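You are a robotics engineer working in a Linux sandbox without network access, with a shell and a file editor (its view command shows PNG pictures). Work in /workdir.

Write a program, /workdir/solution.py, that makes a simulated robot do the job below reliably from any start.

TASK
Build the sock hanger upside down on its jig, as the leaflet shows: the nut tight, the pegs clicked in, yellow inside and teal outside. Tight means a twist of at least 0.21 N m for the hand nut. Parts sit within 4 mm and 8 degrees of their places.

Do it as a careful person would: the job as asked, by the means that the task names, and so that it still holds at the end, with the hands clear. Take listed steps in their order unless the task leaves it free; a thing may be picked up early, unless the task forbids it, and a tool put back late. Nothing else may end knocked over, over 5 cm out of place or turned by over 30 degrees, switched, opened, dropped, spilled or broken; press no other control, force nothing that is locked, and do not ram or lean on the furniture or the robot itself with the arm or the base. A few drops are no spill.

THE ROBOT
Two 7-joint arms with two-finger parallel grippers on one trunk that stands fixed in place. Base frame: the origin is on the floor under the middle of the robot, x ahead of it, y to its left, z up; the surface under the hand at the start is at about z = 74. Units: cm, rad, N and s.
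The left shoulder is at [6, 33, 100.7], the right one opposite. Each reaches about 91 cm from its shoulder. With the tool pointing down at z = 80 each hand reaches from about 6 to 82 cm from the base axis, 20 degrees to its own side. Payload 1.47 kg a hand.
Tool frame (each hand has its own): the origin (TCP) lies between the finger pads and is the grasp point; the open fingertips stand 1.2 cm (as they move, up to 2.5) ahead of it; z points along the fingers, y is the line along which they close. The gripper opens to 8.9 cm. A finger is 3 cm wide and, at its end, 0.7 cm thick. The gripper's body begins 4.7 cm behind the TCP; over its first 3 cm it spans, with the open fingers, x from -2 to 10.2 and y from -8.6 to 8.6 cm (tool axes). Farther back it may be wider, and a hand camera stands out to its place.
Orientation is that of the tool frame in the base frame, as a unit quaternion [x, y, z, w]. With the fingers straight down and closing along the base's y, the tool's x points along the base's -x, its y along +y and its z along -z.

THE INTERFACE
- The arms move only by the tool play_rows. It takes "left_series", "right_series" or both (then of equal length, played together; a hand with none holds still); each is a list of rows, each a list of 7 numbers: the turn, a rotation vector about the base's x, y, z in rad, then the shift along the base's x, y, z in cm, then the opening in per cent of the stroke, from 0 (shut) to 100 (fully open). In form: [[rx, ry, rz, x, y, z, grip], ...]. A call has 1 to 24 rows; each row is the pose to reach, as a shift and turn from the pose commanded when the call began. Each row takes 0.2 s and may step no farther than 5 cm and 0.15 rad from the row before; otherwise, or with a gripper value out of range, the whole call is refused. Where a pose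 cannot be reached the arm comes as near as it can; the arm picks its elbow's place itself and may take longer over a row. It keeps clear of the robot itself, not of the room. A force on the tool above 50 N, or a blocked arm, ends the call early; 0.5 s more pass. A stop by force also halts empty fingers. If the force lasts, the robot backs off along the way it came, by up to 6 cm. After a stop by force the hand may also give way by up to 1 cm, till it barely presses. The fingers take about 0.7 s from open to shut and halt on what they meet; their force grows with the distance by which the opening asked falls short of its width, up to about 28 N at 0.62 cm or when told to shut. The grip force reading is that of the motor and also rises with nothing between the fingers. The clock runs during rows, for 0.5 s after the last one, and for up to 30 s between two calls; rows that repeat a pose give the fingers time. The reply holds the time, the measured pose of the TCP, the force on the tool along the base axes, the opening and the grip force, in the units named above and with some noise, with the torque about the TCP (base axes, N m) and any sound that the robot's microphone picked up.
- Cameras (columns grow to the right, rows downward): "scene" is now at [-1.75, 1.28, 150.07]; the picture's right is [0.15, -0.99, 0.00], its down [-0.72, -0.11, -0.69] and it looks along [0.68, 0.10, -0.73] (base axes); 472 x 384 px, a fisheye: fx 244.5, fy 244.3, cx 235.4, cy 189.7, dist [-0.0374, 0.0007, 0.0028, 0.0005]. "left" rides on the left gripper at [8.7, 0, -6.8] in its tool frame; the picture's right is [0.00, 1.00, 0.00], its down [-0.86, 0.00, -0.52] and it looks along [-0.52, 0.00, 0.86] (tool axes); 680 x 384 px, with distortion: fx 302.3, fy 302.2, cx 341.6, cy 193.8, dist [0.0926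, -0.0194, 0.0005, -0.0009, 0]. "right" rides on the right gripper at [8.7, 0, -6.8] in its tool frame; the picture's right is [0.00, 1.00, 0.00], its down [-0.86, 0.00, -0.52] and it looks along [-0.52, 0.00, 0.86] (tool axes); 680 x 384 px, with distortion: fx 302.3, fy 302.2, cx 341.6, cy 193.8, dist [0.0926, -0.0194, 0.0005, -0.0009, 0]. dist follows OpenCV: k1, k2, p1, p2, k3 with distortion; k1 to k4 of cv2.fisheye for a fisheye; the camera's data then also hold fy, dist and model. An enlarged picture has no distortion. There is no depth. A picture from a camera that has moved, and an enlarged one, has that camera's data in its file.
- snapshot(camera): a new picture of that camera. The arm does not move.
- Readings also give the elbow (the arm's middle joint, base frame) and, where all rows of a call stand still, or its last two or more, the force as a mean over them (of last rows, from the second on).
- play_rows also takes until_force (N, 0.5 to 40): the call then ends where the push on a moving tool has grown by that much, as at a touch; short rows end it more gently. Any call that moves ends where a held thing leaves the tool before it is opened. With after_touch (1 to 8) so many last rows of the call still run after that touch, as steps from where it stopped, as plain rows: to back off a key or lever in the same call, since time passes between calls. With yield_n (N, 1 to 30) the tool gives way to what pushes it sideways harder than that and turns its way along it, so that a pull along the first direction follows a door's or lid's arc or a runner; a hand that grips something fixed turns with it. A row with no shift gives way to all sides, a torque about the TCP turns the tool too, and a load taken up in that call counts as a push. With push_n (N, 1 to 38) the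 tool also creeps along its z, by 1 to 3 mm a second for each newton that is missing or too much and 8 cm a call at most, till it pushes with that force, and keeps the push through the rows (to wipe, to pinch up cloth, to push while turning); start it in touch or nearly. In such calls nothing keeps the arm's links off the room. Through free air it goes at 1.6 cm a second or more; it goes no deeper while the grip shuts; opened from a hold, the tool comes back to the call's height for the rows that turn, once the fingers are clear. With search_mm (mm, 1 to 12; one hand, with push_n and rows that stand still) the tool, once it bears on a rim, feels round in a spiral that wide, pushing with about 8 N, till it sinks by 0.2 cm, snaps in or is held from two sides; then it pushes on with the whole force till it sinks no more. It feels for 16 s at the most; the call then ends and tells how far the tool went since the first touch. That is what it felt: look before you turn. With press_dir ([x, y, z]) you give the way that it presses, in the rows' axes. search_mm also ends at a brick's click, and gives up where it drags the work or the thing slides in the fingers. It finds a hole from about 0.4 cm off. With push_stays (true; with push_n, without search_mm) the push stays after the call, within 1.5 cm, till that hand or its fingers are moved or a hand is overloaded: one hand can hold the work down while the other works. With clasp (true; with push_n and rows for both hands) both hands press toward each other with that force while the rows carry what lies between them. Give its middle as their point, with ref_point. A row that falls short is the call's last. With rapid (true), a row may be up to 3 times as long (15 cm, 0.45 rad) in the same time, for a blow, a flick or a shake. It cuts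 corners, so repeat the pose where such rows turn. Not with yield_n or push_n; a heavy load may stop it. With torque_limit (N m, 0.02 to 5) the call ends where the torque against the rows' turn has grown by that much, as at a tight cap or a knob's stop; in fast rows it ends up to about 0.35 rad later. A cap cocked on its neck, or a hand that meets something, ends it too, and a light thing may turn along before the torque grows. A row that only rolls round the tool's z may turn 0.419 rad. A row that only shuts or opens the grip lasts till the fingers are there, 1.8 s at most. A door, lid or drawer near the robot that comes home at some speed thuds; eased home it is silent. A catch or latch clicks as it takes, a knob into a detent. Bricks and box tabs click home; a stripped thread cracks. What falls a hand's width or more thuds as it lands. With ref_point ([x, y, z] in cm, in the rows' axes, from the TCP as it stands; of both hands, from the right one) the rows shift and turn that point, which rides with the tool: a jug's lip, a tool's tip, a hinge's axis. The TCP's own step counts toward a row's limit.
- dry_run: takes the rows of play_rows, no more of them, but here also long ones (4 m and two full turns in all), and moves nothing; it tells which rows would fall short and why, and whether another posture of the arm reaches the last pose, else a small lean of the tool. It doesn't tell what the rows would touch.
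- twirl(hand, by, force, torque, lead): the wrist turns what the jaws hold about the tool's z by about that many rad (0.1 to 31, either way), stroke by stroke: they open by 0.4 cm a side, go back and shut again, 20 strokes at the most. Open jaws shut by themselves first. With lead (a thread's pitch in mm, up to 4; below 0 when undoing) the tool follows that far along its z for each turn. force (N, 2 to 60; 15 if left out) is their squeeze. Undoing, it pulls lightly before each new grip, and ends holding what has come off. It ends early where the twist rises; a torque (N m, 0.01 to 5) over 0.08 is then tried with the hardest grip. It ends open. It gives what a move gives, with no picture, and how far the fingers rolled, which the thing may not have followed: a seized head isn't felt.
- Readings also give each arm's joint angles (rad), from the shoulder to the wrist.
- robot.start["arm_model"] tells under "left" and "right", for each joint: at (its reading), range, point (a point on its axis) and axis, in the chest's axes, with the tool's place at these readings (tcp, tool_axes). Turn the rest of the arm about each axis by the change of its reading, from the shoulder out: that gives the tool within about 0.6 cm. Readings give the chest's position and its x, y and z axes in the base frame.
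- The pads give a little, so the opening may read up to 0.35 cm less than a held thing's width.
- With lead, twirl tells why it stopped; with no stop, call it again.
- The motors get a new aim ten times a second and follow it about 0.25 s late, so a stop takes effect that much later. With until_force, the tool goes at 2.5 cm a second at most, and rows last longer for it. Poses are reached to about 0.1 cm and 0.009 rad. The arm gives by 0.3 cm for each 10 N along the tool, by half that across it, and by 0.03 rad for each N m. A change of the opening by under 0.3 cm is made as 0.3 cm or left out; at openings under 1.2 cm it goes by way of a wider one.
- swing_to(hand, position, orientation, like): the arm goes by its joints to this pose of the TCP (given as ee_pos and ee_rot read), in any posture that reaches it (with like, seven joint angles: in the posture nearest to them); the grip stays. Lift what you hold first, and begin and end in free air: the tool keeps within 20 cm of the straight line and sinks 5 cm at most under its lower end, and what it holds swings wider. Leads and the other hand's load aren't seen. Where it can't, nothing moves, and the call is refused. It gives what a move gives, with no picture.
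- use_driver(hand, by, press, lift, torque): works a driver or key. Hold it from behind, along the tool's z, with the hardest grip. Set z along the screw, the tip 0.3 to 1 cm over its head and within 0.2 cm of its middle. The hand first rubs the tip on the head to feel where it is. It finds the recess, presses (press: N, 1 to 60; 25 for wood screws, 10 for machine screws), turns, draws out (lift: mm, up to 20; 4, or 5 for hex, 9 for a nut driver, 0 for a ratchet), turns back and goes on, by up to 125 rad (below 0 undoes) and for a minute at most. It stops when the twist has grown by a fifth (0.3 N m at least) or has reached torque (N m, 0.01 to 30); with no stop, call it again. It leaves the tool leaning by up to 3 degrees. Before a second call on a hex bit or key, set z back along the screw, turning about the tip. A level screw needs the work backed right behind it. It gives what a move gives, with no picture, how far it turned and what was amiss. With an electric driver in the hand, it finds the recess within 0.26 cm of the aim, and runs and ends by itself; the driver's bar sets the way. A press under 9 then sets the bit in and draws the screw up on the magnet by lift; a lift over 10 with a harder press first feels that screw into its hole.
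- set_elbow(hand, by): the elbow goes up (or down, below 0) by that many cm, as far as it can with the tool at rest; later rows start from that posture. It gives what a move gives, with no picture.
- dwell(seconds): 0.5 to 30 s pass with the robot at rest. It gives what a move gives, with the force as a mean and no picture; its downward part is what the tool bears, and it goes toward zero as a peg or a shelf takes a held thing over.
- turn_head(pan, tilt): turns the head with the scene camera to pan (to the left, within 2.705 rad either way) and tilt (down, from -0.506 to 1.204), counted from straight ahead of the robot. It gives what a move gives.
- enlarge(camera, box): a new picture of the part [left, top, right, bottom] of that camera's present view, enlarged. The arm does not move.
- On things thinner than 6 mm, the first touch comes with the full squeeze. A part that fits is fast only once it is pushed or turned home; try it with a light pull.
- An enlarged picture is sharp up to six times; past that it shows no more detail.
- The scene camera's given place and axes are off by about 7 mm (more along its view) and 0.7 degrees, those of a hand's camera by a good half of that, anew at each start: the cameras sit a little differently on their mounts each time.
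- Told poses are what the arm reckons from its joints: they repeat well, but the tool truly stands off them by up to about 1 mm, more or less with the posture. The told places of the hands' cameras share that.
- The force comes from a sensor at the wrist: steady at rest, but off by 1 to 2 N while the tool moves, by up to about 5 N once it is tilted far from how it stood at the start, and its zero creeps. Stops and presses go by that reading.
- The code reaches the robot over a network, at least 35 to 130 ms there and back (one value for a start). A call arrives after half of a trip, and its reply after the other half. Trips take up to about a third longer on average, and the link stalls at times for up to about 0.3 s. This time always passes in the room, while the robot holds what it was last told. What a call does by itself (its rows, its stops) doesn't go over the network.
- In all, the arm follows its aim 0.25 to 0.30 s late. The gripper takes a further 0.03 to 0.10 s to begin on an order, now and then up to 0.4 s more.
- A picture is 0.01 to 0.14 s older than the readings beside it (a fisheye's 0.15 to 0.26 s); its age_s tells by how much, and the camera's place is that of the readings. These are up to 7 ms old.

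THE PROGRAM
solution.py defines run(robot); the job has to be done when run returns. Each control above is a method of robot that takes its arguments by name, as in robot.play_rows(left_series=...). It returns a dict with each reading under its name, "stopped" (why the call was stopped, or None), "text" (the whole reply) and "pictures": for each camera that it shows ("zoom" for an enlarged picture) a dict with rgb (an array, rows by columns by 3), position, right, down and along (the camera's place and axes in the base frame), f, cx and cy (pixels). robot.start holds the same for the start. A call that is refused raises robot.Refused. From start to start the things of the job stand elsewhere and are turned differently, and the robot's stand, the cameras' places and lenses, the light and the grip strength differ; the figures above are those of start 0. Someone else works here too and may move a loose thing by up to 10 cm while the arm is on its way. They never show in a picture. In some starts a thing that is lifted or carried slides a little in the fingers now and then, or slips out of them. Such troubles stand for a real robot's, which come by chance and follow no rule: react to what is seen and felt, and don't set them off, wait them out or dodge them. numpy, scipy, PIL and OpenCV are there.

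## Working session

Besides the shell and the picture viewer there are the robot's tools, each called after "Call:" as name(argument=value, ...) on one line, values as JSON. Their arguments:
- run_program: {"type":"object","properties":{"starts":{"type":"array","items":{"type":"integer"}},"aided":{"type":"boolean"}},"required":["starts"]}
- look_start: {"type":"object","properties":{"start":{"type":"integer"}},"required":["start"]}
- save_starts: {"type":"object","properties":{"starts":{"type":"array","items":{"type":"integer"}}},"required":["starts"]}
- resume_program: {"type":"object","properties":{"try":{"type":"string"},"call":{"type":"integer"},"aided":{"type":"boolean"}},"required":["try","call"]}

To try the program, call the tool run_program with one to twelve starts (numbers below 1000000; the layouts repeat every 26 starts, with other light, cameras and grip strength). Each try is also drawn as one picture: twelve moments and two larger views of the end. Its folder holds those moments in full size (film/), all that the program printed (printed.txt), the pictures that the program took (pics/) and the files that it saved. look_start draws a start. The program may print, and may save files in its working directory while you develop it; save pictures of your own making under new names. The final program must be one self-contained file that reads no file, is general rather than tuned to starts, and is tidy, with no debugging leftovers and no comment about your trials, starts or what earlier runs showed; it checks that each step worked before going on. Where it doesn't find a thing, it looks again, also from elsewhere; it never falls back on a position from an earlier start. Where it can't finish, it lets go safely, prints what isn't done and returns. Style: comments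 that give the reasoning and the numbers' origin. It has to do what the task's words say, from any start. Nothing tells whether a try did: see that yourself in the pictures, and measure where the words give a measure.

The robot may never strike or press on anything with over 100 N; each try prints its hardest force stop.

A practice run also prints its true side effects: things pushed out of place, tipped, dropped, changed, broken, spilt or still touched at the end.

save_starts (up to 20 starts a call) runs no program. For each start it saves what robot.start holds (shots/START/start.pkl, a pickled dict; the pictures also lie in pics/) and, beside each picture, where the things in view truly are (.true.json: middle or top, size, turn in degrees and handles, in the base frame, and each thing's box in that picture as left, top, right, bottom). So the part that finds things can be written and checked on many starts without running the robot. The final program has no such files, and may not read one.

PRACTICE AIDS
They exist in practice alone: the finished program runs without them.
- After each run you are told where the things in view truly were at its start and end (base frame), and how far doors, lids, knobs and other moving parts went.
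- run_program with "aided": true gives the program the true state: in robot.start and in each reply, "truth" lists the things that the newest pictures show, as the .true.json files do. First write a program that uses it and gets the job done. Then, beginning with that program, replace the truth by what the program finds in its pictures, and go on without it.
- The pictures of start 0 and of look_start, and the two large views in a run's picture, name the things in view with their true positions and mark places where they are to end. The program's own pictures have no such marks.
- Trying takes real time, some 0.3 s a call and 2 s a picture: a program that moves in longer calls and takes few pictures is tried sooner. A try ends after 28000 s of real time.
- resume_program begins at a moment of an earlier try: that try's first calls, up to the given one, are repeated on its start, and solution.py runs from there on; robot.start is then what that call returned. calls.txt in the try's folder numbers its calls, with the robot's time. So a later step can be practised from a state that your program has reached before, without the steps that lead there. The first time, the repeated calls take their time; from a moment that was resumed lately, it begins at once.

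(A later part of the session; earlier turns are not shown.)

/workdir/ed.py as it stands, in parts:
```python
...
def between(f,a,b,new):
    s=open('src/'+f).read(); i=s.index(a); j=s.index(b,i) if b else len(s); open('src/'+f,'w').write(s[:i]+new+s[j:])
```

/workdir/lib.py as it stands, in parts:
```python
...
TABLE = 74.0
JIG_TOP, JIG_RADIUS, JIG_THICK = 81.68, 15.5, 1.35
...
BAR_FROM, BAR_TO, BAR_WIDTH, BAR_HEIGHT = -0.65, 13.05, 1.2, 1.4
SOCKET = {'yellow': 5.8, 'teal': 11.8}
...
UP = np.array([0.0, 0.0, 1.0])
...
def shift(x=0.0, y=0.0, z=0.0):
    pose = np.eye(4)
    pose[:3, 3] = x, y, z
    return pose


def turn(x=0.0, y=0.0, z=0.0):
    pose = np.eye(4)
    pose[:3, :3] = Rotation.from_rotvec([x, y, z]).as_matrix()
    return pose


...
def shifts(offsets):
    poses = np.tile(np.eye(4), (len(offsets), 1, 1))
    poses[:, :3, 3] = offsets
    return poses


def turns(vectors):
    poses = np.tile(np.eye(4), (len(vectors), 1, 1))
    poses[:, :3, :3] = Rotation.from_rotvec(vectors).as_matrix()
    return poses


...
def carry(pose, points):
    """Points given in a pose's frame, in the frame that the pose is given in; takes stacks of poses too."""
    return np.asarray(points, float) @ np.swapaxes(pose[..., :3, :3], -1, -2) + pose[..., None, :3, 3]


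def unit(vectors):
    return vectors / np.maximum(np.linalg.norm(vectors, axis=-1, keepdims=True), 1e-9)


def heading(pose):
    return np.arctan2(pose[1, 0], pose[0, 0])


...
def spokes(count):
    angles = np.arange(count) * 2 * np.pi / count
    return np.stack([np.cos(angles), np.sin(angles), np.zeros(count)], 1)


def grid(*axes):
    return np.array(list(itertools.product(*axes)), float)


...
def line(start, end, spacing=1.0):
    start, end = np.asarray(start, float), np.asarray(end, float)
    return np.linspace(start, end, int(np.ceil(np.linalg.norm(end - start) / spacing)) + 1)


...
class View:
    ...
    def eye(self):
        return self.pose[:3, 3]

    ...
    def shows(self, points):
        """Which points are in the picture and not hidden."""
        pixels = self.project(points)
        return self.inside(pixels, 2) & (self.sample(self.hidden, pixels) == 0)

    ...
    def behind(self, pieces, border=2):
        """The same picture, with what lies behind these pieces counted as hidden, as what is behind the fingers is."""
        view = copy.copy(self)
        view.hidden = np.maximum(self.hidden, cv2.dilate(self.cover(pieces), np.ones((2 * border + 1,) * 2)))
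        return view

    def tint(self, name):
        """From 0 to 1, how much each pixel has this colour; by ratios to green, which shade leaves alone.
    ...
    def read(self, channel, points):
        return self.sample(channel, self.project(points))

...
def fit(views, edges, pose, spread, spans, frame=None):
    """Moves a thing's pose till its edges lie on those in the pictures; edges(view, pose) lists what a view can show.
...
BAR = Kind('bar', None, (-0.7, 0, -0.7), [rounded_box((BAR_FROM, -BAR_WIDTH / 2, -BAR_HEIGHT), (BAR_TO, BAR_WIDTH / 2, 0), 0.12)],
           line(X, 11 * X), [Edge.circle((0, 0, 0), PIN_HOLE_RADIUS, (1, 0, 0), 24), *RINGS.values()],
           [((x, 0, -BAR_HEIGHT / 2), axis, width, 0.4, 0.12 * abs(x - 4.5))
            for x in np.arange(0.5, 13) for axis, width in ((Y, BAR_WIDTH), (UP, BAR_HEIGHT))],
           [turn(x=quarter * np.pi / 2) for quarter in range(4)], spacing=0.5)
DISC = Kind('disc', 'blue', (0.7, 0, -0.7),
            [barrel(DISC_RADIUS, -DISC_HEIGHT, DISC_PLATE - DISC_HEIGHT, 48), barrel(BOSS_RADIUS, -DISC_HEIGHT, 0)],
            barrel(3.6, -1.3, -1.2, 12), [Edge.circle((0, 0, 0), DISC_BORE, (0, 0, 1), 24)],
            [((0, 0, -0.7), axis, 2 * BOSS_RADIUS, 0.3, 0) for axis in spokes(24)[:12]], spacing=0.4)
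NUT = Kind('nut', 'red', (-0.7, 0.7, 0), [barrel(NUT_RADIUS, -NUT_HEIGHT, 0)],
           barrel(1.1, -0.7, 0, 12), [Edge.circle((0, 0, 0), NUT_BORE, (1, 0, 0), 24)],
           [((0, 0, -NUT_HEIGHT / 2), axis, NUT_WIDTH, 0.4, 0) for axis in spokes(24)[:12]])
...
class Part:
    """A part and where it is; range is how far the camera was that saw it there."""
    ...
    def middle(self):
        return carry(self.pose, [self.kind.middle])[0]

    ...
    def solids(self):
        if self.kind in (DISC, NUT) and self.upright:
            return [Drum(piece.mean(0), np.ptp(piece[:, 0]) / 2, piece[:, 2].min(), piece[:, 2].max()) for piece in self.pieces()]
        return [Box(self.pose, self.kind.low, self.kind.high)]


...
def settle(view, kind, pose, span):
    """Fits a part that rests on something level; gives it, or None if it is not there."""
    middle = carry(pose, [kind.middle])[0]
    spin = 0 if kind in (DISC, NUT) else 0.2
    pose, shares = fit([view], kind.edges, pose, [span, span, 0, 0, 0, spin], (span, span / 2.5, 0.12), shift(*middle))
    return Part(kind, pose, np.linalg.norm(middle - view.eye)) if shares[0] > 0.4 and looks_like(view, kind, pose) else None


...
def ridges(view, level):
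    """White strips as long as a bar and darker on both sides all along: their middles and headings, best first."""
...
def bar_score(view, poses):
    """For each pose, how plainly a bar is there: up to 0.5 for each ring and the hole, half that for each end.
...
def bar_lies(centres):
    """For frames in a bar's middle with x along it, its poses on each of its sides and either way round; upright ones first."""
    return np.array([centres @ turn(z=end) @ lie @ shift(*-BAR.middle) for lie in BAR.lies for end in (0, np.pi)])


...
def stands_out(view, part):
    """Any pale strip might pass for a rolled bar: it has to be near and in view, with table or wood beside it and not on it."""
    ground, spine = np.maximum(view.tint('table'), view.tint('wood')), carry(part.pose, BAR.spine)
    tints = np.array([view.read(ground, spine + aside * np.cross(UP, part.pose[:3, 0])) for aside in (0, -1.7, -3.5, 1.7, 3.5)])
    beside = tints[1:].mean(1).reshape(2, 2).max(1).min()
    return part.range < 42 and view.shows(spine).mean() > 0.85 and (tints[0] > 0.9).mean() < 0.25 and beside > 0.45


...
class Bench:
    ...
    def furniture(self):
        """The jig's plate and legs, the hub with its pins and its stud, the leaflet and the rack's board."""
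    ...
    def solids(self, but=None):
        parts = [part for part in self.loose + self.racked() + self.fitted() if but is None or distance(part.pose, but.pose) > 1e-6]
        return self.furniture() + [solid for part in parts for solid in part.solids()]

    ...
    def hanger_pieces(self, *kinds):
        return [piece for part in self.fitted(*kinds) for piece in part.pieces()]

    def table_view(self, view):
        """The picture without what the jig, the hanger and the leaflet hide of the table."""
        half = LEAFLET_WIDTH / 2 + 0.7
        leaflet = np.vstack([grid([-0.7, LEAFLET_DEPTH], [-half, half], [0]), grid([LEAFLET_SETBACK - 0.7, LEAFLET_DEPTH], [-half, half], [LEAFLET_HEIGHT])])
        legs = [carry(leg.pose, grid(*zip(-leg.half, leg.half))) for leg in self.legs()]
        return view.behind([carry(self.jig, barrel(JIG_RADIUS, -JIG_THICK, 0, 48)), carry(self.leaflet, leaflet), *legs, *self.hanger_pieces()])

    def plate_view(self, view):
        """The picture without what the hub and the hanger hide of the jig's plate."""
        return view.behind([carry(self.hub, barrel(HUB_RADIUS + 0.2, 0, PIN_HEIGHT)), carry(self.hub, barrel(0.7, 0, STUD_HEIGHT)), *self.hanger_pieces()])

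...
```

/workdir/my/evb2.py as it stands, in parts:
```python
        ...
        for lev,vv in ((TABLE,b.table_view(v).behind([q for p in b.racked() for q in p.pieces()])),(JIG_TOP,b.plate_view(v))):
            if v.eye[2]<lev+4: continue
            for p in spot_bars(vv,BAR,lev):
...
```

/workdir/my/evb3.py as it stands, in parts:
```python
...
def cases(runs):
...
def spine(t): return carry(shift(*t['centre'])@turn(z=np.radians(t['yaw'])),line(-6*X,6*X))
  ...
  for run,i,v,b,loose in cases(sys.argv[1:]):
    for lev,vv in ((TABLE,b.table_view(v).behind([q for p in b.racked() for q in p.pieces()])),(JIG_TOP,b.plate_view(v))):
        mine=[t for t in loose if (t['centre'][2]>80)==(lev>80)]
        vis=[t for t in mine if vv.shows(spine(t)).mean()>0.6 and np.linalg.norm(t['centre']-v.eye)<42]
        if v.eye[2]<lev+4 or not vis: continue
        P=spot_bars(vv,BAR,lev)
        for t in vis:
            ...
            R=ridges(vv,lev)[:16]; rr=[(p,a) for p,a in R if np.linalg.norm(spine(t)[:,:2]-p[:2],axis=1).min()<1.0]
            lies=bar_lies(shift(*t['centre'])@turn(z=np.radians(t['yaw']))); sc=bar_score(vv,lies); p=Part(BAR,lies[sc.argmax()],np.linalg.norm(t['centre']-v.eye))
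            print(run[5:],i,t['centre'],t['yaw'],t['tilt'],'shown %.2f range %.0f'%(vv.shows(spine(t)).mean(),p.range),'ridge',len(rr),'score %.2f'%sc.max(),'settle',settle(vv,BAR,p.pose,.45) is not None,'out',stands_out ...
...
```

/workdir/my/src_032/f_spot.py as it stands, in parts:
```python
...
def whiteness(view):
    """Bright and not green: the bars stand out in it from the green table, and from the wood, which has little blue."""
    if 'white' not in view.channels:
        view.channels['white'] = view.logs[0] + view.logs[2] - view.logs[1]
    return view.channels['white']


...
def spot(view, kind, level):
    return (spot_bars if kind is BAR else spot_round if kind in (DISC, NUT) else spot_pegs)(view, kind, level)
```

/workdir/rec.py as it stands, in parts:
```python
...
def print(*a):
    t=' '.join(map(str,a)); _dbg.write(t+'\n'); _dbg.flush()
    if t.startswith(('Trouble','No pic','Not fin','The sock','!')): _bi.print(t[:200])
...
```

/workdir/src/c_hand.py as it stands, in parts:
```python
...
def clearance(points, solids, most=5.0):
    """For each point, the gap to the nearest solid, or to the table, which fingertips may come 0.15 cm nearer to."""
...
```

View /workdir/my/b.png

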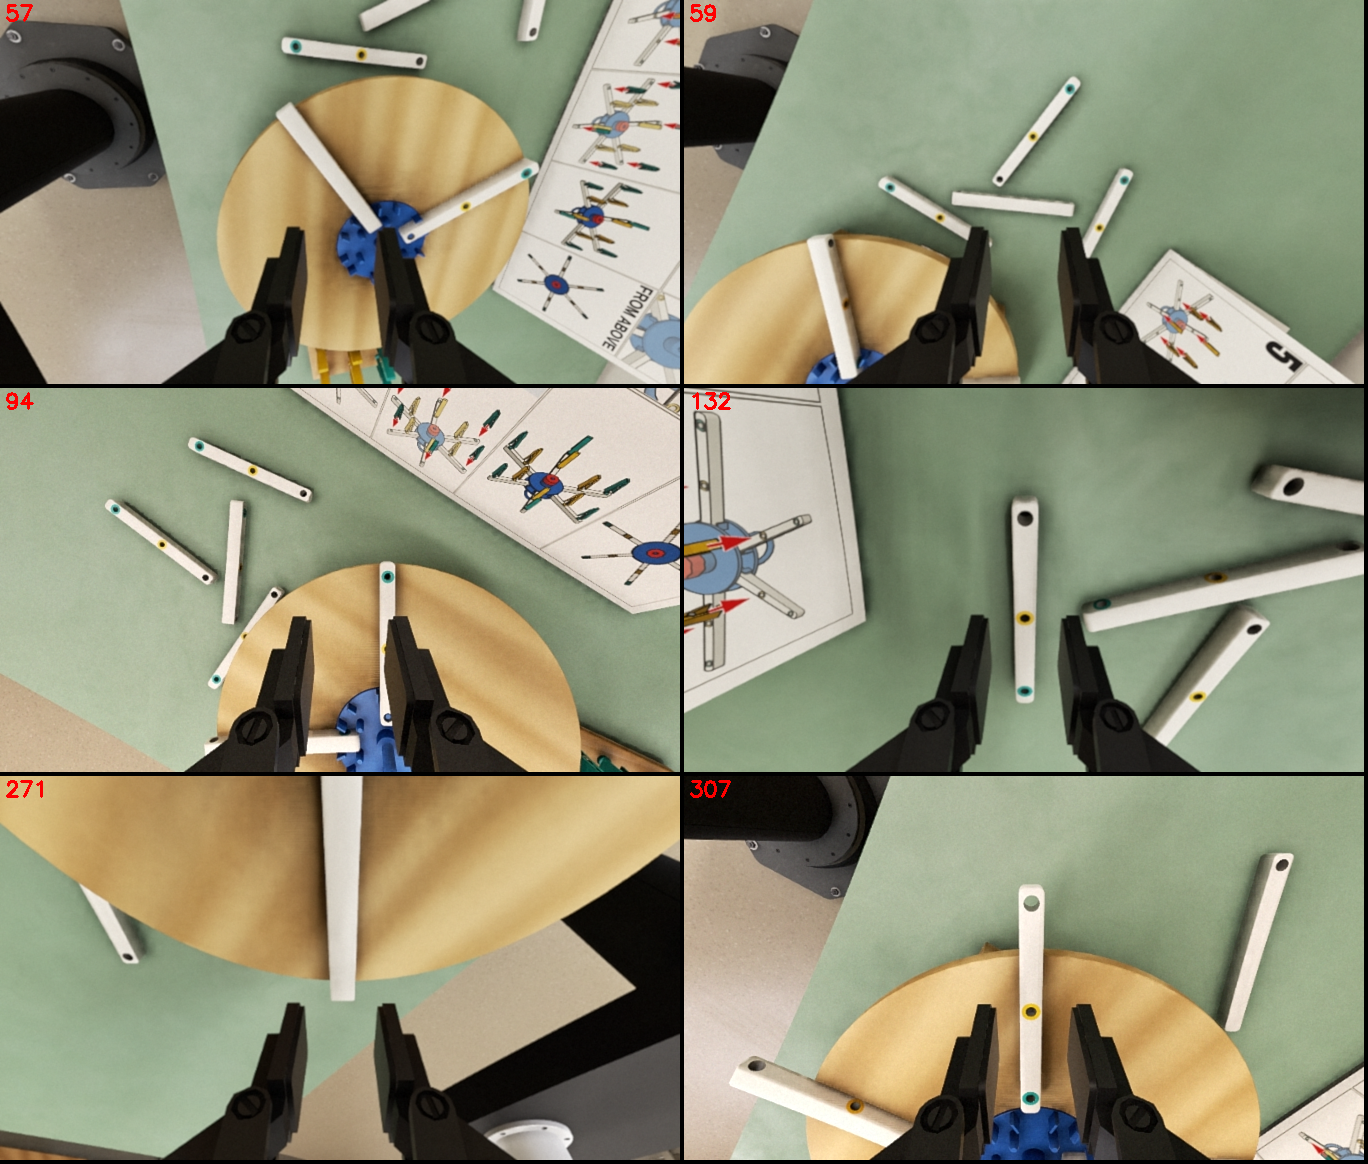

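View /workdir/my/a.png

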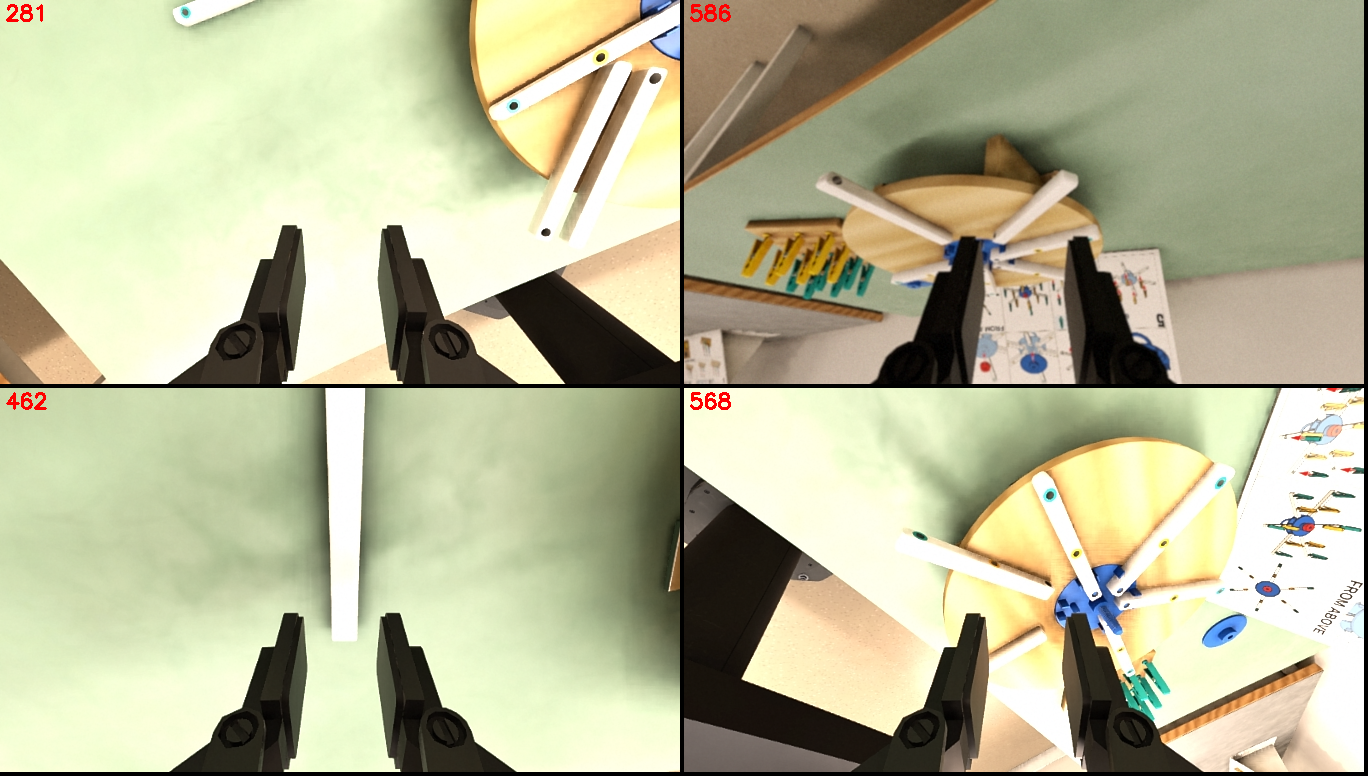

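```bash
cd /workdir/my && cat > evb4.py <<'E'
from evb3 import *
want=set(map(int,sys.argv[2:]))
trials=grid(np.arange(-5, 5.1, 0.2), [-0.5, -0.25, 0, 0.25, 0.5], [-0.05, 0, 0.05])
for run,i,v,b,loose in cases(sys.argv[1:2]):
    if i not in want: continue
    for t in loose:
        if t['tilt']<10: continue
        lev=TABLE if t['centre'][2]<80 else JIG_TOP
        vv=b.table_view(v) if lev<80 else v.behind(b.hanger_pieces())
        for point,angle in ridges(vv,lev)[:16]:
            if np.linalg.norm(spine(t)[:,:2]-point[:2],axis=1).min()>1.2: continue
            lies = bar_lies(shift(*point) @ turn(z=angle) @ shifts(trials * [1, 1, 0]) @ turns(trials[:, 2:] * UP))
            o=[]
            for poses in np.vstack(lies[:2]), np.vstack(lies[2:]):
                s=bar_score(vv,poses); p=Part(BAR,poses[s.argmax()]); q=settle(vv,BAR,p.pose,.45)
                sh=fit([vv],BAR.edges,p.pose,[.45,.45,0,0,0,.2],(.45,.18,.12),shift(*p.middle))[1]
                o.append('%.2f d%.1f sh%s %s'%(s.max(),np.linalg.norm(p.middle-t['centre']),sh[:1].round(2),q and ('d%.1f'%np.linalg.norm(q.middle-t['centre']),bool(stands_out(vv,q)))))
            print(i,t['centre'],t['tilt'],'|',' | '.join(o))
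E
python3 evb4.py ../runs/031_start106 57 59 63 94 98 132 169 205 271 307; python3 evb4.py ../runs/031_start112 83 130 189 281 299 365 462 568 586
```

```text
57 [65.7, 26.0, 74.6] 90 | 0.74 d2.2 sh[0.] None | 1.15 d4.2 sh[0.14] None
57 [55.9, 11.7, 82.3] 90 | 1.47 d1.2 sh[0.08] None | 1.61 d0.9 sh[0.52] None
57 [55.9, 11.7, 82.3] 90 | 1.28 d1.1 sh[0.44] None | 1.62 d1.3 sh[0.41] ('d1.0', True)
57 [55.9, 11.7, 82.3] 90 | 0.67 d10.1 sh[0.08] None | 1.03 d10.1 sh[0.] None
59 [65.7, 26.0, 74.6] 90 | -0.36 d1.6 sh[0.77] None | 1.64 d0.8 sh[0.83] ('d0.6', True)
59 [65.7, 26.0, 74.6] 90 | -0.21 d6.0 sh[0.2] None | 1.64 d5.0 sh[0.53] ('d5.1', True)
59 [55.9, 11.7, 82.3] 90 | 0.71 d1.3 sh[0.36] None | 1.61 d6.7 sh[0.33] None
59 [55.9, 11.7, 82.3] 90 | 0.65 d1.4 sh[0.34] None | 1.62 d0.2 sh[0.86] ('d0.2', False)
63 [65.7, 26.0, 74.6] 90 | -0.65 d1.0 sh[0.14] None | 1.76 d4.2 sh[0.36] None
63 [65.7, 26.0, 74.6] 90 | 0.73 d7.8 sh[0.1] None | 1.55 d1.4 sh[0.16] None
63 [55.9, 11.7, 82.3] 90 | 0.39 d3.5 sh[0.04] None | 1.05 d0.9 sh[0.44] None
63 [55.9, 11.7, 82.3] 90 | 0.74 d5.9 sh[0.] None | 1.14 d6.4 sh[0.79] None
63 [55.9, 11.7, 82.3] 90 | 0.74 d6.0 sh[0.03] None | 1.14 d6.0 sh[0.] None
94 [65.7, 26.0, 74.6] 90 | -0.13 d6.2 sh[0.02] None | 1.64 d5.4 sh[0.22] None
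98 [65.7, 26.0, 74.6] 90 | -0.29 d1.5 sh[0.09] None | 1.64 d1.5 sh[0.41] ('d1.6', True)
98 [65.7, 26.0, 74.6] 90 | -0.12 d1.5 sh[0.41] None | 1.63 d0.9 sh[0.36] None
98 [55.9, 11.7, 82.3] 90 | 1.79 d1.7 sh[0.08] None | 1.65 d0.6 sh[0.48] ('d0.1', True)
98 [55.9, 11.7, 82.3] 90 | 1.51 d2.0 sh[0.16] None | 1.65 d0.6 sh[0.48] ('d0.1', True)
98 [55.9, 11.7, 82.3] 90 | 0.44 d9.3 sh[0.06] None | 1.65 d1.5 sh[0.26] None
98 [55.9, 11.7, 82.3] 90 | 1.24 d1.1 sh[0.14] None | 1.65 d0.5 sh[0.58] ('d0.1', True)
132 [65.7, 26.0, 74.6] 90 | -0.22 d5.5 sh[0.46] None | 2.03 d3.9 sh[0.37] None
132 [65.7, 26.0, 74.6] 90 | -0.01 d5.2 sh[0.24] None | 1.65 d5.2 sh[0.43] ('d5.2', True)
132 [65.7, 26.0, 74.6] 90 | 0.72 d7.1 sh[0.42] ('d7.1', False) | 1.14 d1.5 sh[0.29] None
132 [65.7, 26.0, 74.6] 90 | 0.40 d6.9 sh[0.13] None | 1.65 d5.5 sh[0.28] None
169 [65.7, 26.0, 74.6] 90 | -0.58 d4.4 sh[0.18] None | 1.49 d4.4 sh[0.34] None
205 [65.7, 26.0, 74.6] 90 | -0.26 d2.0 sh[0.39] None | 1.61 d1.0 sh[0.41] None
205 [65.7, 26.0, 74.6] 90 | 0.52 d10.7 sh[0.12] None | 1.57 d1.3 sh[0.12] None
271 [67.9, 24.0, 74.7] 180 | 0.75 d0.8 sh[0.29] None | 1.15 d0.8 sh[0.65] ('d0.2', False)
271 [55.9, 11.7, 82.3] 90 | 0.75 d6.0 sh[0.17] None | 1.47 d3.4 sh[0.39] None
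271 [55.9, 11.7, 82.3] 90 | 0.67 d0.7 sh[0.13] None | 1.36 d6.5 sh[0.] None
307 [67.9, 24.0, 74.7] 180 | -0.40 d1.8 sh[0.16] None | 1.63 d0.5 sh[0.2] None
307 [48.8, 2.1, 82.3] 90 | 0.64 d3.1 sh[0.2] None | 1.49 d4.1 sh[0.22] None
83 [70.1, 15.8, 74.6] 90 | 0.42 d3.3 sh[0.09] None | 1.64 d0.7 sh[0.45] None
130 [70.1, 15.8, 74.6] 90 | -0.14 d3.4 sh[0.36] None | 1.65 d1.6 sh[0.41] ('d1.6', True)
130 [70.1, 15.8, 74.6] 90 | -0.24 d2.9 sh[0.3] None | 1.65 d1.1 sh[0.42] ('d0.8', True)
189 [59.5, 28.4, 74.6] 90 | -0.01 d5.1 sh[0.13] None | 1.47 d0.4 sh[0.56] None
189 [59.5, 28.4, 74.6] 90 | -0.02 d3.6 sh[0.17] None | 1.46 d5.6 sh[0.3] None
189 [62.4, 17.9, 74.6] 90 | 0.42 d2.6 sh[0.17] None | 1.35 d4.4 sh[0.47] None
281 [54.8, 6.0, 82.4] 180 | 1.10 d7.3 sh[0.39] None | 1.08 d7.7 sh[0.35] None
281 [53.2, 4.2, 82.4] 180 | -0.24 d6.5 sh[0.59] None | 1.65 d3.1 sh[0.42] ('d3.0', False)
281 [53.2, 4.2, 82.4] 180 | -0.22 d9.1 sh[0.44] None | 1.02 d1.3 sh[0.47] None
299 [54.8, 6.0, 82.4] 180 | 0.87 d3.5 sh[0.13] None | 1.59 d0.3 sh[0.34] None
299 [53.2, 4.2, 82.4] 180 | 0.65 d1.8 sh[0.22] None | 1.59 d0.1 sh[1.] ('d0.2', True)
299 [53.2, 4.2, 82.4] 180 | 1.08 d7.3 sh[0.22] None | 1.58 d0.1 sh[1.] ('d0.2', True)
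365 [47.8, -5.7, 82.3] 90 | 0.97 d1.5 sh[0.48] None | 1.58 d4.2 sh[0.35] None
365 [51.4, 3.2, 82.4] 180 | 0.24 d5.7 sh[0.2] None | 1.62 d0.3 sh[0.39] None
365 [51.4, 3.2, 82.4] 180 | 0.11 d0.2 sh[0.69] None | 1.61 d0.5 sh[0.33] None
462 [68.5, 20.5, 74.6] 90 | 0.70 d5.8 sh[0.14] None | 1.40 d2.8 sh[0.42] None
462 [68.5, 20.5, 74.6] 90 | 0.32 d8.4 sh[0.] None | 0.85 d4.4 sh[0.45] None
568 [53.9, 5.2, 82.3] 90 | 0.02 d4.5 sh[0.35] None | 1.92 d0.3 sh[0.73] ('d0.2', False)
568 [53.9, 5.2, 82.3] 90 | 0.13 d2.7 sh[0.22] None | 1.13 d3.3 sh[0.34] None
586 [47.8, -5.7, 82.3] 90 | -0.41 d3.0 sh[0.23] None | 1.59 d5.3 sh[0.39] None
586 [47.8, -5.7, 82.3] 90 | -0.24 d6.1 sh[0.4] None | 1.57 d0.7 sh[0.55] ('d0.5', True)
586 [53.9, 5.2, 82.3] 90 | 0.55 d1.3 sh[0.46] None | 1.62 d1.6 sh[0.5] ('d1.7', True)
586 [53.9, 5.2, 82.3] 90 | 0.58 d1.2 sh[0.46] None | 1.59 d1.6 sh[0.5] ('d1.6', True)
```

```bash
cd /workdir && python3 - <<'E'
from ed import *
between('f_spot.py','def bar_score(view, poses):','def rack_slots','''def readings(view, channel, poses, points, rise=0.0):
    """A channel at the points of each pose, raised by so much; not a number where the picture does not show them."""
    points = carry(poses, points) + rise * UP
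    return np.where(view.shows(points), view.read(channel, points), np.nan)


def end_score(view, poses):
    """For each pose of a bar, up to 0.25 for each end with something darker beyond it; what is hidden does not count."""
    white, half = whiteness(view), BAR_HEIGHT / 2
    face = np.fmax.reduce(readings(view, white, poses, grid([1.5, 3, 4.5, 7.5, 9, 10.5], [0], [-half]), half), -1)
    # Seen aslant, the bar's own end hides one of the two places beyond it, so the darker one counts.
    beyond = np.minimum(*[readings(view, white, poses, grid([BAR_FROM - 0.7, BAR_TO + 0.7], [0], [-half]), rise) for rise in (half, -half)])
    return np.nansum(np.tanh((face[:, None] - beyond) / 0.25) - 0.5, -1) / 2


def mark_score(view, poses):
    """For each pose of a bar, up to 0.5 for each ring and the hole that it turns to the camera, and -1 for one that is missing."""
    red, green, blue = view.logs

    def mark(channel, x, radius, z=0.0):
        beside = np.array([x - 1.1, x - 0.9] if x else [0.9, 1.1])[:, None] * X + z * UP
        ring, plain = (readings(view, channel, poses, points).mean(-1) for points in (radius * spokes(8) + [x, 0, z], beside))
        return np.tanh((ring - plain) / 0.25)

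    hole = mark(-green, 0, 0.2) - 1.5 * np.maximum(mark(green - red, 0, 0.4) - 0.3, 0)        # dark, and without the teal ring
    marks = np.array([mark(red - blue, SOCKET['yellow'], 0.4), mark(green - red, SOCKET['teal'], 0.4), hole, mark(-green, 0, 0.2, -BAR_HEIGHT)])
    facing = (unit(view.eye - poses[:, :3, 3]) * poses[:, :3, 2]).sum(-1)
    shown = [(facing > 0.35) | (poses[:, 2, 2] > 0.7)] * 3 + [facing < -0.35]
    return np.nansum(np.where(shown, np.minimum(marks - 0.5, 2 * marks - 1), 0), 0)


def strip_score(view, poses):
    """For each pose of a bar, 1 if its whole upper side is whiter than what lies on both sides of it, and -1 if none is."""
    white, spine = whiteness(view), line((BAR_FROM + 0.3, 0, -BAR_HEIGHT / 2), (BAR_TO - 0.3, 0, -BAR_HEIGHT / 2), 0.5)
    aside = np.cross(UP, poses[:, :3, 0])
    sides = [np.fmin(*[readings(view, white, shifts(side * far * aside) @ poses, spine) for far in (1.3, 2.4)]) for side in (-1, 1)]
    return np.nansum(np.clip((readings(view, white, poses, spine, BAR_WIDTH / 2) - np.fmax(*sides)) / 0.08 - 1, -1, 1), -1) / len(spine)


def bar_score(view, poses):
    """For each pose, how plainly a bar is there: by its marks, or, as one that has rolled may show none, by its shape."""
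    return end_score(view, poses) + (mark_score if poses[0, 2, 2] > 0.7 else strip_score)(view, poses)


def bar_lies(centres):
    """For frames in a bar's middle with x along it, its poses on each of its sides and either way round; upright ones first."""
    return np.array([centres @ turn(z=end) @ lie @ shift(*-BAR.middle) for lie in BAR.lies for end in (0, np.pi)])


def likeliest_lie(view, pose):
    """A rolled bar's pose as its marks show it; where they do not tell, it stays as it was thought to be."""
    poses = np.array([pose, *bar_lies(pose @ shift(*BAR.middle))])
    return poses[(mark_score(view, poses) + 0.3 * (np.arange(len(poses)) == 0)).argmax()]


def stands_out(view, part):
    """Any pale strip might pass for a rolled bar: it has to be near, with table or wood beside it and not on it."""
    ground, spine = np.maximum(view.tint('table'), view.tint('wood')), carry(part.pose, BAR.spine)
    spine = spine[view.shows(spine)] + BAR_WIDTH / 2 * UP
    tints = np.array([view.read(ground, spine + aside * np.cross(UP, part.pose[:3, 0])) for aside in (0, -1.7, -3.5, 1.7, 3.5)])
    return part.range < 45 and (tints[0] > 0.9).mean() < 0.25 and tints[1:].mean(1).reshape(2, 2).max(1).min() > 0.35


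def spot_bars(view, level, rolled):
    """The bars that lie upright, and if asked for those that have rolled."""
    parts, trials = [], grid(np.arange(-5, 5.1, 0.2), [-0.5, -0.25, 0, 0.25, 0.5], [-0.05, 0, 0.05])
    for point, angle in ridges(view, level)[:16]:
        lies = bar_lies(shift(*point) @ turn(z=angle) @ shifts(trials * [1, 1, 0]) @ turns(trials[:, 2:] * UP))
        for poses in [np.vstack(lies[:2]), lies[2]][:1 + rolled]:
            if clearance(point[None], [solid for part in parts for solid in part.solids()])[0] > 0.5:
                score = bar_score(view, poses)
                part = settle(view, BAR, poses[score.argmax()], 0.45) if score.max() > 0.85 else None
                if part and (part.upright or stands_out(view, part)):
                    parts.append(Part(BAR, part.pose if part.upright else likeliest_lie(view, part.pose), part.range))
    return parts


''')
between('f_spot.py','def spot(view, kind, level)',None,'''def spot(view, kind, level, upset):
    """The parts of a kind that lie on a level; upset tells whether one may have been dropped or knocked over."""
    return spot_bars(view, level, upset) if kind is BAR else (spot_round if kind in (DISC, NUT) else spot_pegs)(view, kind, level)


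''')
E
./build.sh rec.py
python3 - <<'E'
s=open('/workdir/my/evb3.py').read()
s=s.replace("(JIG_TOP,b.plate_view(v))","(JIG_TOP,v.behind(b.hanger_pieces()))").replace("P=spot_bars(vv,BAR,lev)","""P=spot_bars(vv,lev,True)
        for p in P:
            away=np.linalg.norm((p.middle-b.jig[:3,3])[:2])
            if away>(JIG_RADIUS if lev>TABLE else 62) or clearance(p.middle[None],b.furniture())[0]<0.2: continue
            t=min(loose,key=lambda t:np.linalg.norm(p.middle-t['centre']),default=None); d=np.linalg.norm(p.middle-t['centre']) if t else 99
            roll=np.degrees(np.arccos(p.pose[2,2].clip(-1,1)))
            if (d>1.0 or abs(roll-t['tilt'])>20) and not (t and t['centre'][2]>84): print(run[5:],i,'FALSE lev',lev,'roll %.0f'%roll,p.middle.round(1),'hd %.0f'%np.degrees(heading(p.pose)),'range %.0f'%p.range,'d %.1f'%d,t and (t['centre'],t['yaw'],t.get('tilt')),flush=True)""")
s=s.replace("if v.eye[2]<lev+4 or not vis: continue","if v.eye[2]<lev+4: continue").replace("and np.linalg.norm(t['centre']-v.eye)<42]","and np.linalg.norm(t['centre']-v.eye)<42 and t['centre'][2]<84]")
s=s.replace("sc=bar_score(vv,lies); p=Part(BAR,lies[sc.argmax()],","lies=lies[2:] if t['tilt']>10 else lies[:2]; sc=bar_score(vv,lies); p=Part(BAR,lies[sc.argmax()],")
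open('/workdir/my/evb3.py','w').write(s)
E
cd my; (python3 evb3.py ../runs/031_start106 > e1.txt 2>&1 & python3 evb3.py ../runs/031_start112 > e2.txt 2>&1; wait); cut -c16- e1.txt | head -40; tail -1 e1.txt; grep -c FALSE e2.txt; cut -c16- e2.txt | awk 'NR%3==0' | head -45; tail -1 e2.txt
```

```text
 63 [55.9, 11.7, 82.3] -54.0 90 shown 0.62 range 34 ridge 3 score 0.43 settle False out False
 117 FALSE lev 81.68 roll 90 [53.6 15.3 82.4] hd -55 range 41 d 4.3 ([55.9, 11.7, 82.3], -54.0, 90)
 117 [55.9, 11.7, 82.3] -54.0 90 shown 0.85 range 41 ridge 1 score 0.75 settle True out True
 122 FALSE lev 74.0 roll 0 [ 34.8 -18.   74.7] hd 139 range 40 d 37.2 ([55.9, 11.7, 82.3], -54.0, 90)
 132 FALSE lev 74.0 roll 90 [67.3 26.6 74.7] hd -157 range 19 d 1.7 ([65.7, 26.0, 74.6], 24.0, 90)
 132 [65.7, 26.0, 74.6] 24.0 90 shown 1.00 range 20 ridge 4 score 0.96 settle True out True
 165 FALSE lev 74.0 roll 180 [66.9 26.5 74.7] hd -157 range 34 d 1.3 ([65.7, 26.0, 74.6], 24.0, 90)
 169 FALSE lev 74.0 roll 180 [67.1 26.5 74.7] hd -157 range 41 d 1.6 ([65.7, 26.0, 74.6], 24.0, 90)
 169 [65.7, 26.0, 74.6] 24.0 90 shown 1.00 range 42 ridge 1 score 1.18 settle True out True
 231 FALSE lev 81.68 roll 90 [53.4 15.6 82.4] hd -55 range 40 d 4.6 ([55.9, 11.7, 82.3], -55.0, 90)
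 231 [55.9, 11.7, 82.3] -55.0 90 shown 0.77 range 41 ridge 1 score 0.71 settle True out True
 237 FALSE lev 74.0 roll 0 [ 34.8 -18.   74.7] hd 139 range 40 d 37.2 ([55.9, 11.7, 82.3], -55.0, 90)
 243 FALSE lev 74.0 roll 90 [56.4 21.  74.7] hd -5 range 27 d 2.6 ([59.0, 20.8, 74.7], 175.0, 0)
 286 FALSE lev 74.0 roll 90 [67.4 24.5 74.7] hd 122 range 16 d 0.7 ([67.9, 24.0, 74.7], -57.0, 180)
 300 FALSE lev 81.68 roll 90 [45.8  2.2 82.4] hd -3 range 21 d 3.0 ([48.8, 2.1, 82.3], -3.0, 90)
 300 [48.8, 2.1, 82.3] -3.0 90 shown 0.85 range 20 ridge 2 score 0.82 settle True out True
 320 [48.5, 2.0, 82.3] 3.0 90 shown 0.62 range 19 ridge 1 score 0.79 settle True out True
 326 FALSE lev 81.68 roll 90 [52.8  3.1 82.4] hd 8 range 19 d 4.3 ([48.5, 2.5, 82.3], 8.0, 90)
 326 [48.5, 2.5, 82.3] 8.0 90 shown 0.85 range 21 ridge 2 score 1.00 settle True out True
 328 FALSE lev 74.0 roll 90 [68.  24.  74.7] hd -58 range 36 d 0.1 ([67.9, 24.0, 74.7], -57.0, 180)
 335 [67.9, 24.0, 74.7] -57.0 180 shown 0.77 range 15 ridge 2 score 0.91 settle True out True
 348 FALSE lev 81.68 roll 90 [46.   2.  82.4] hd 8 range 16 d 2.6 ([48.5, 2.5, 82.3], 8.0, 90)
 348 [48.5, 2.5, 82.3] 8.0 90 shown 0.85 range 15 ridge 4 score 1.07 settle True out True
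 363 FALSE lev 74.0 roll 90 [44.8 20.3 74.7] hd 162 range 30 d 12.9 ([49.2, 10.8, 82.3], -15.0, 90)
 377 FALSE lev 81.68 roll 0 [55.9 11.  82.4] hd 125 range 18 d 6.7 ([49.2, 10.8, 82.3], -15.0, 90)
 380 FALSE lev 81.68 roll 0 [56.  11.  82.4] hd 125 range 28 d 6.8 ([49.2, 10.8, 82.3], -15.0, 90)
 393 FALSE lev 81.68 roll 0 [55.9 11.2 82.4] hd 125 range 41 d 10.7 ([51.4, 1.5, 82.4], 24.0, 0)
 395 FALSE lev 81.68 roll 0 [55.9 11.2 82.4] hd 125 range 27 d 10.7 ([51.4, 1.5, 82.4], 24.0, 0)
 397 FALSE lev 81.68 roll 0 [55.9 11.2 82.4] hd 125 range 26 d 10.7 ([51.4, 1.5, 82.4], 24.0, 0)
 399 FALSE lev 81.68 roll 0 [55.9 11.2 82.4] hd 125 range 18 d 10.7 ([51.4, 1.5, 82.4], 24.0, 0)
 399 [51.4, 1.5, 82.4] 24.0 0 shown 1.00 range 18 ridge 1 score 0.99 settle True out True
 439 FALSE lev 81.68 roll 0 [61.1 12.8 82.4] hd 90 range 19 d 99.0 None
 441 FALSE lev 81.68 roll 0 [61.1 12.5 82.4] hd 91 range 40 d 99.0 None
 441 FALSE lev 81.68 roll 90 [52.   4.1 82.4] hd -1 range 40 d 99.0 None
 443 FALSE lev 81.68 roll 0 [61.  12.8 82.4] hd 90 range 26 d 99.0 None
 445 FALSE lev 81.68 roll 0 [61.2 12.7 82.4] hd 90 range 38 d 99.0 None
 450 FALSE lev 81.68 roll 0 [61.1 12.7 82.4] hd 90 range 18 d 99.0 None
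: [63, 62], (True, True): [28, 21], (False, True): [32, 29], (True, False): [9, 8]}
{(False, False): [63, 62], (True, True): [28, 21], (False, True): [32, 29], (True, False): [9, 8]}
67
 112 FALSE lev 74.0 roll 180 [70.6 17.  74.7] hd -113 range 41 d 1.3 ([70.1, 15.8, 74.6], 67.0, 90)
 151 [59.5, 28.4, 74.6] 90.0 90 shown 0.62 range 36 ridge 0 score 1.10 settle True out False
 176 [70.0, 15.8, 74.6] 67.0 90 shown 0.77 range 14 ridge 1 score 0.96 settle True out True
 207 [59.5, 28.4, 74.6] 90.0 90 shown 0.77 range 40 ridge 1 score 0.88 settle True out True
 244 [53.2, 4.6, 82.4] 139.0 180 shown 0.77 range 14 ridge 1 score 0.54 settle False out False
 259 [53.2, 4.4, 82.4] 138.0 180 shown 0.77 range 14 ridge 3 score 0.57 settle False out False
 281 FALSE lev 81.68 roll 180 [56.5  4.5 82.4] hd 137 range 31 d 2.2 ([54.8, 6.0, 82.4], -44.0, 180)
 286 [54.8, 6.0, 82.4] -44.0 180 shown 1.00 range 40 ridge 3 score 0.79 settle True out True
 294 FALSE lev 81.68 roll 90 [54.6  6.2 82.4] hd 136 range 21 d 0.3 ([54.8, 6.0, 82.4], -44.0, 180)
 315 FALSE lev 74.0 roll 90 [47.2 12.8 74.7] hd 136 range 25 d 12.7 ([54.8, 6.0, 82.4], -44.0, 180)
 332 [51.4, 3.2, 82.4] 138.0 180 shown 1.00 range 29 ridge 2 score 1.12 settle True out False
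 402 [47.8, -5.7, 82.3] 1.0 90 shown 0.85 range 15 ridge 4 score 1.04 settle True out True
 422 FALSE lev 81.68 roll 180 [65.6  3.1 82.4] hd 62 range 15 d 2.8 ([67.0, 5.6, 82.3], -119.0, 90)
 449 FALSE lev 74.0 roll 90 [69.6 20.3 74.7] hd -21 range 32 d 1.1 ([68.5, 20.5, 74.6], 159.0, 90)
 482 FALSE lev 81.68 roll 0 [ 68.9 -10.3  82.4] hd -30 range 40 d 99.0 None
 484 FALSE lev 81.68 roll 0 [61.   3.  82.4] hd 91 range 26 d 99.0 None
 484 FALSE lev 81.68 roll 90 [60.9  1.5 82.4] hd 87 range 26 d 99.0 None
 500 FALSE lev 74.0 roll 180 [65.9 15.6 74.7] hd 131 range 44 d 99.0 None
 502 FALSE lev 81.68 roll 0 [61.2  2.9 82.4] hd 91 range 38 d 99.0 None
 502 FALSE lev 81.68 roll 0 [ 61.5 -15.1  82.4] hd -89 range 39 d 99.0 None
 537 FALSE lev 74.0 roll 90 [65.8 15.8 74.7] hd 131 range 14 d 99.0 None
 541 FALSE lev 74.0 roll 90 [65.9 16.  74.7] hd 131 range 14 d 99.0 None
 545 FALSE lev 74.0 roll 90 [65.9 15.8 74.7] hd 132 range 14 d 99.0 None
 549 FALSE lev 74.0 roll 90 [65.8 15.9 74.7] hd 130 range 14 d 99.0 None
 565 [53.9, 5.2, 82.3] 120.0 90 shown 0.85 range 16 ridge 2 score 0.63 settle True out False
 571 [47.8, -5.7, 82.3] 1.0 90 shown 0.77 range 29 ridge 1 score 0.89 settle True out False
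 584 [47.8, -5.7, 82.3] 1.0 90 shown 0.92 range 20 ridge 1 score 0.82 settle True out True
 588 [53.9, 5.2, 82.3] 120.0 90 shown 0.92 range 20 ridge 1 score 1.14 settle True out True
 594 [47.8, -5.7, 82.3] 1.0 90 shown 0.77 range 14 ridge 2 score 0.96 settle True out True
 612 [47.8, -5.8, 82.3] 1.0 90 shown 0.77 range 10 ridge 2 score 0.46 settle True out True
 617 [47.8, -5.8, 82.3] 0.0 90 shown 0.77 range 10 ridge 1 score 0.47 settle True out True
 637 FALSE lev 81.68 roll 90 [48.7 -7.6 82.4] hd -0 range 30 d 0.7 ([48.2, -7.2, 82.4], 179.0, 180)
 690 FALSE lev 81.68 roll 90 [50.5 -7.5 82.4] hd -1 range 32 d 2.3 ([48.2, -7.2, 82.4], 179.0, 180)
 716 [48.2, -7.2, 82.4] 179.0 180 shown 0.69 range 29 ridge 1 score 0.50 settle False out True
 751 FALSE lev 81.68 roll 90 [48.6 -7.3 82.4] hd -1 range 14 d 0.4 ([48.2, -7.2, 82.4], 179.0, 180)
 807 FALSE lev 81.68 roll 90 [52.4 -5.5 82.4] hd -1 range 31 d 4.5 ([48.2, -7.2, 82.4], 179.0, 180)
: [50, 48], (False, True): [45, 35], (True, True): [83, 50]}
{(False, False): [50, 48], (False, True): [45, 35], (True, True): [83, 50]}
```

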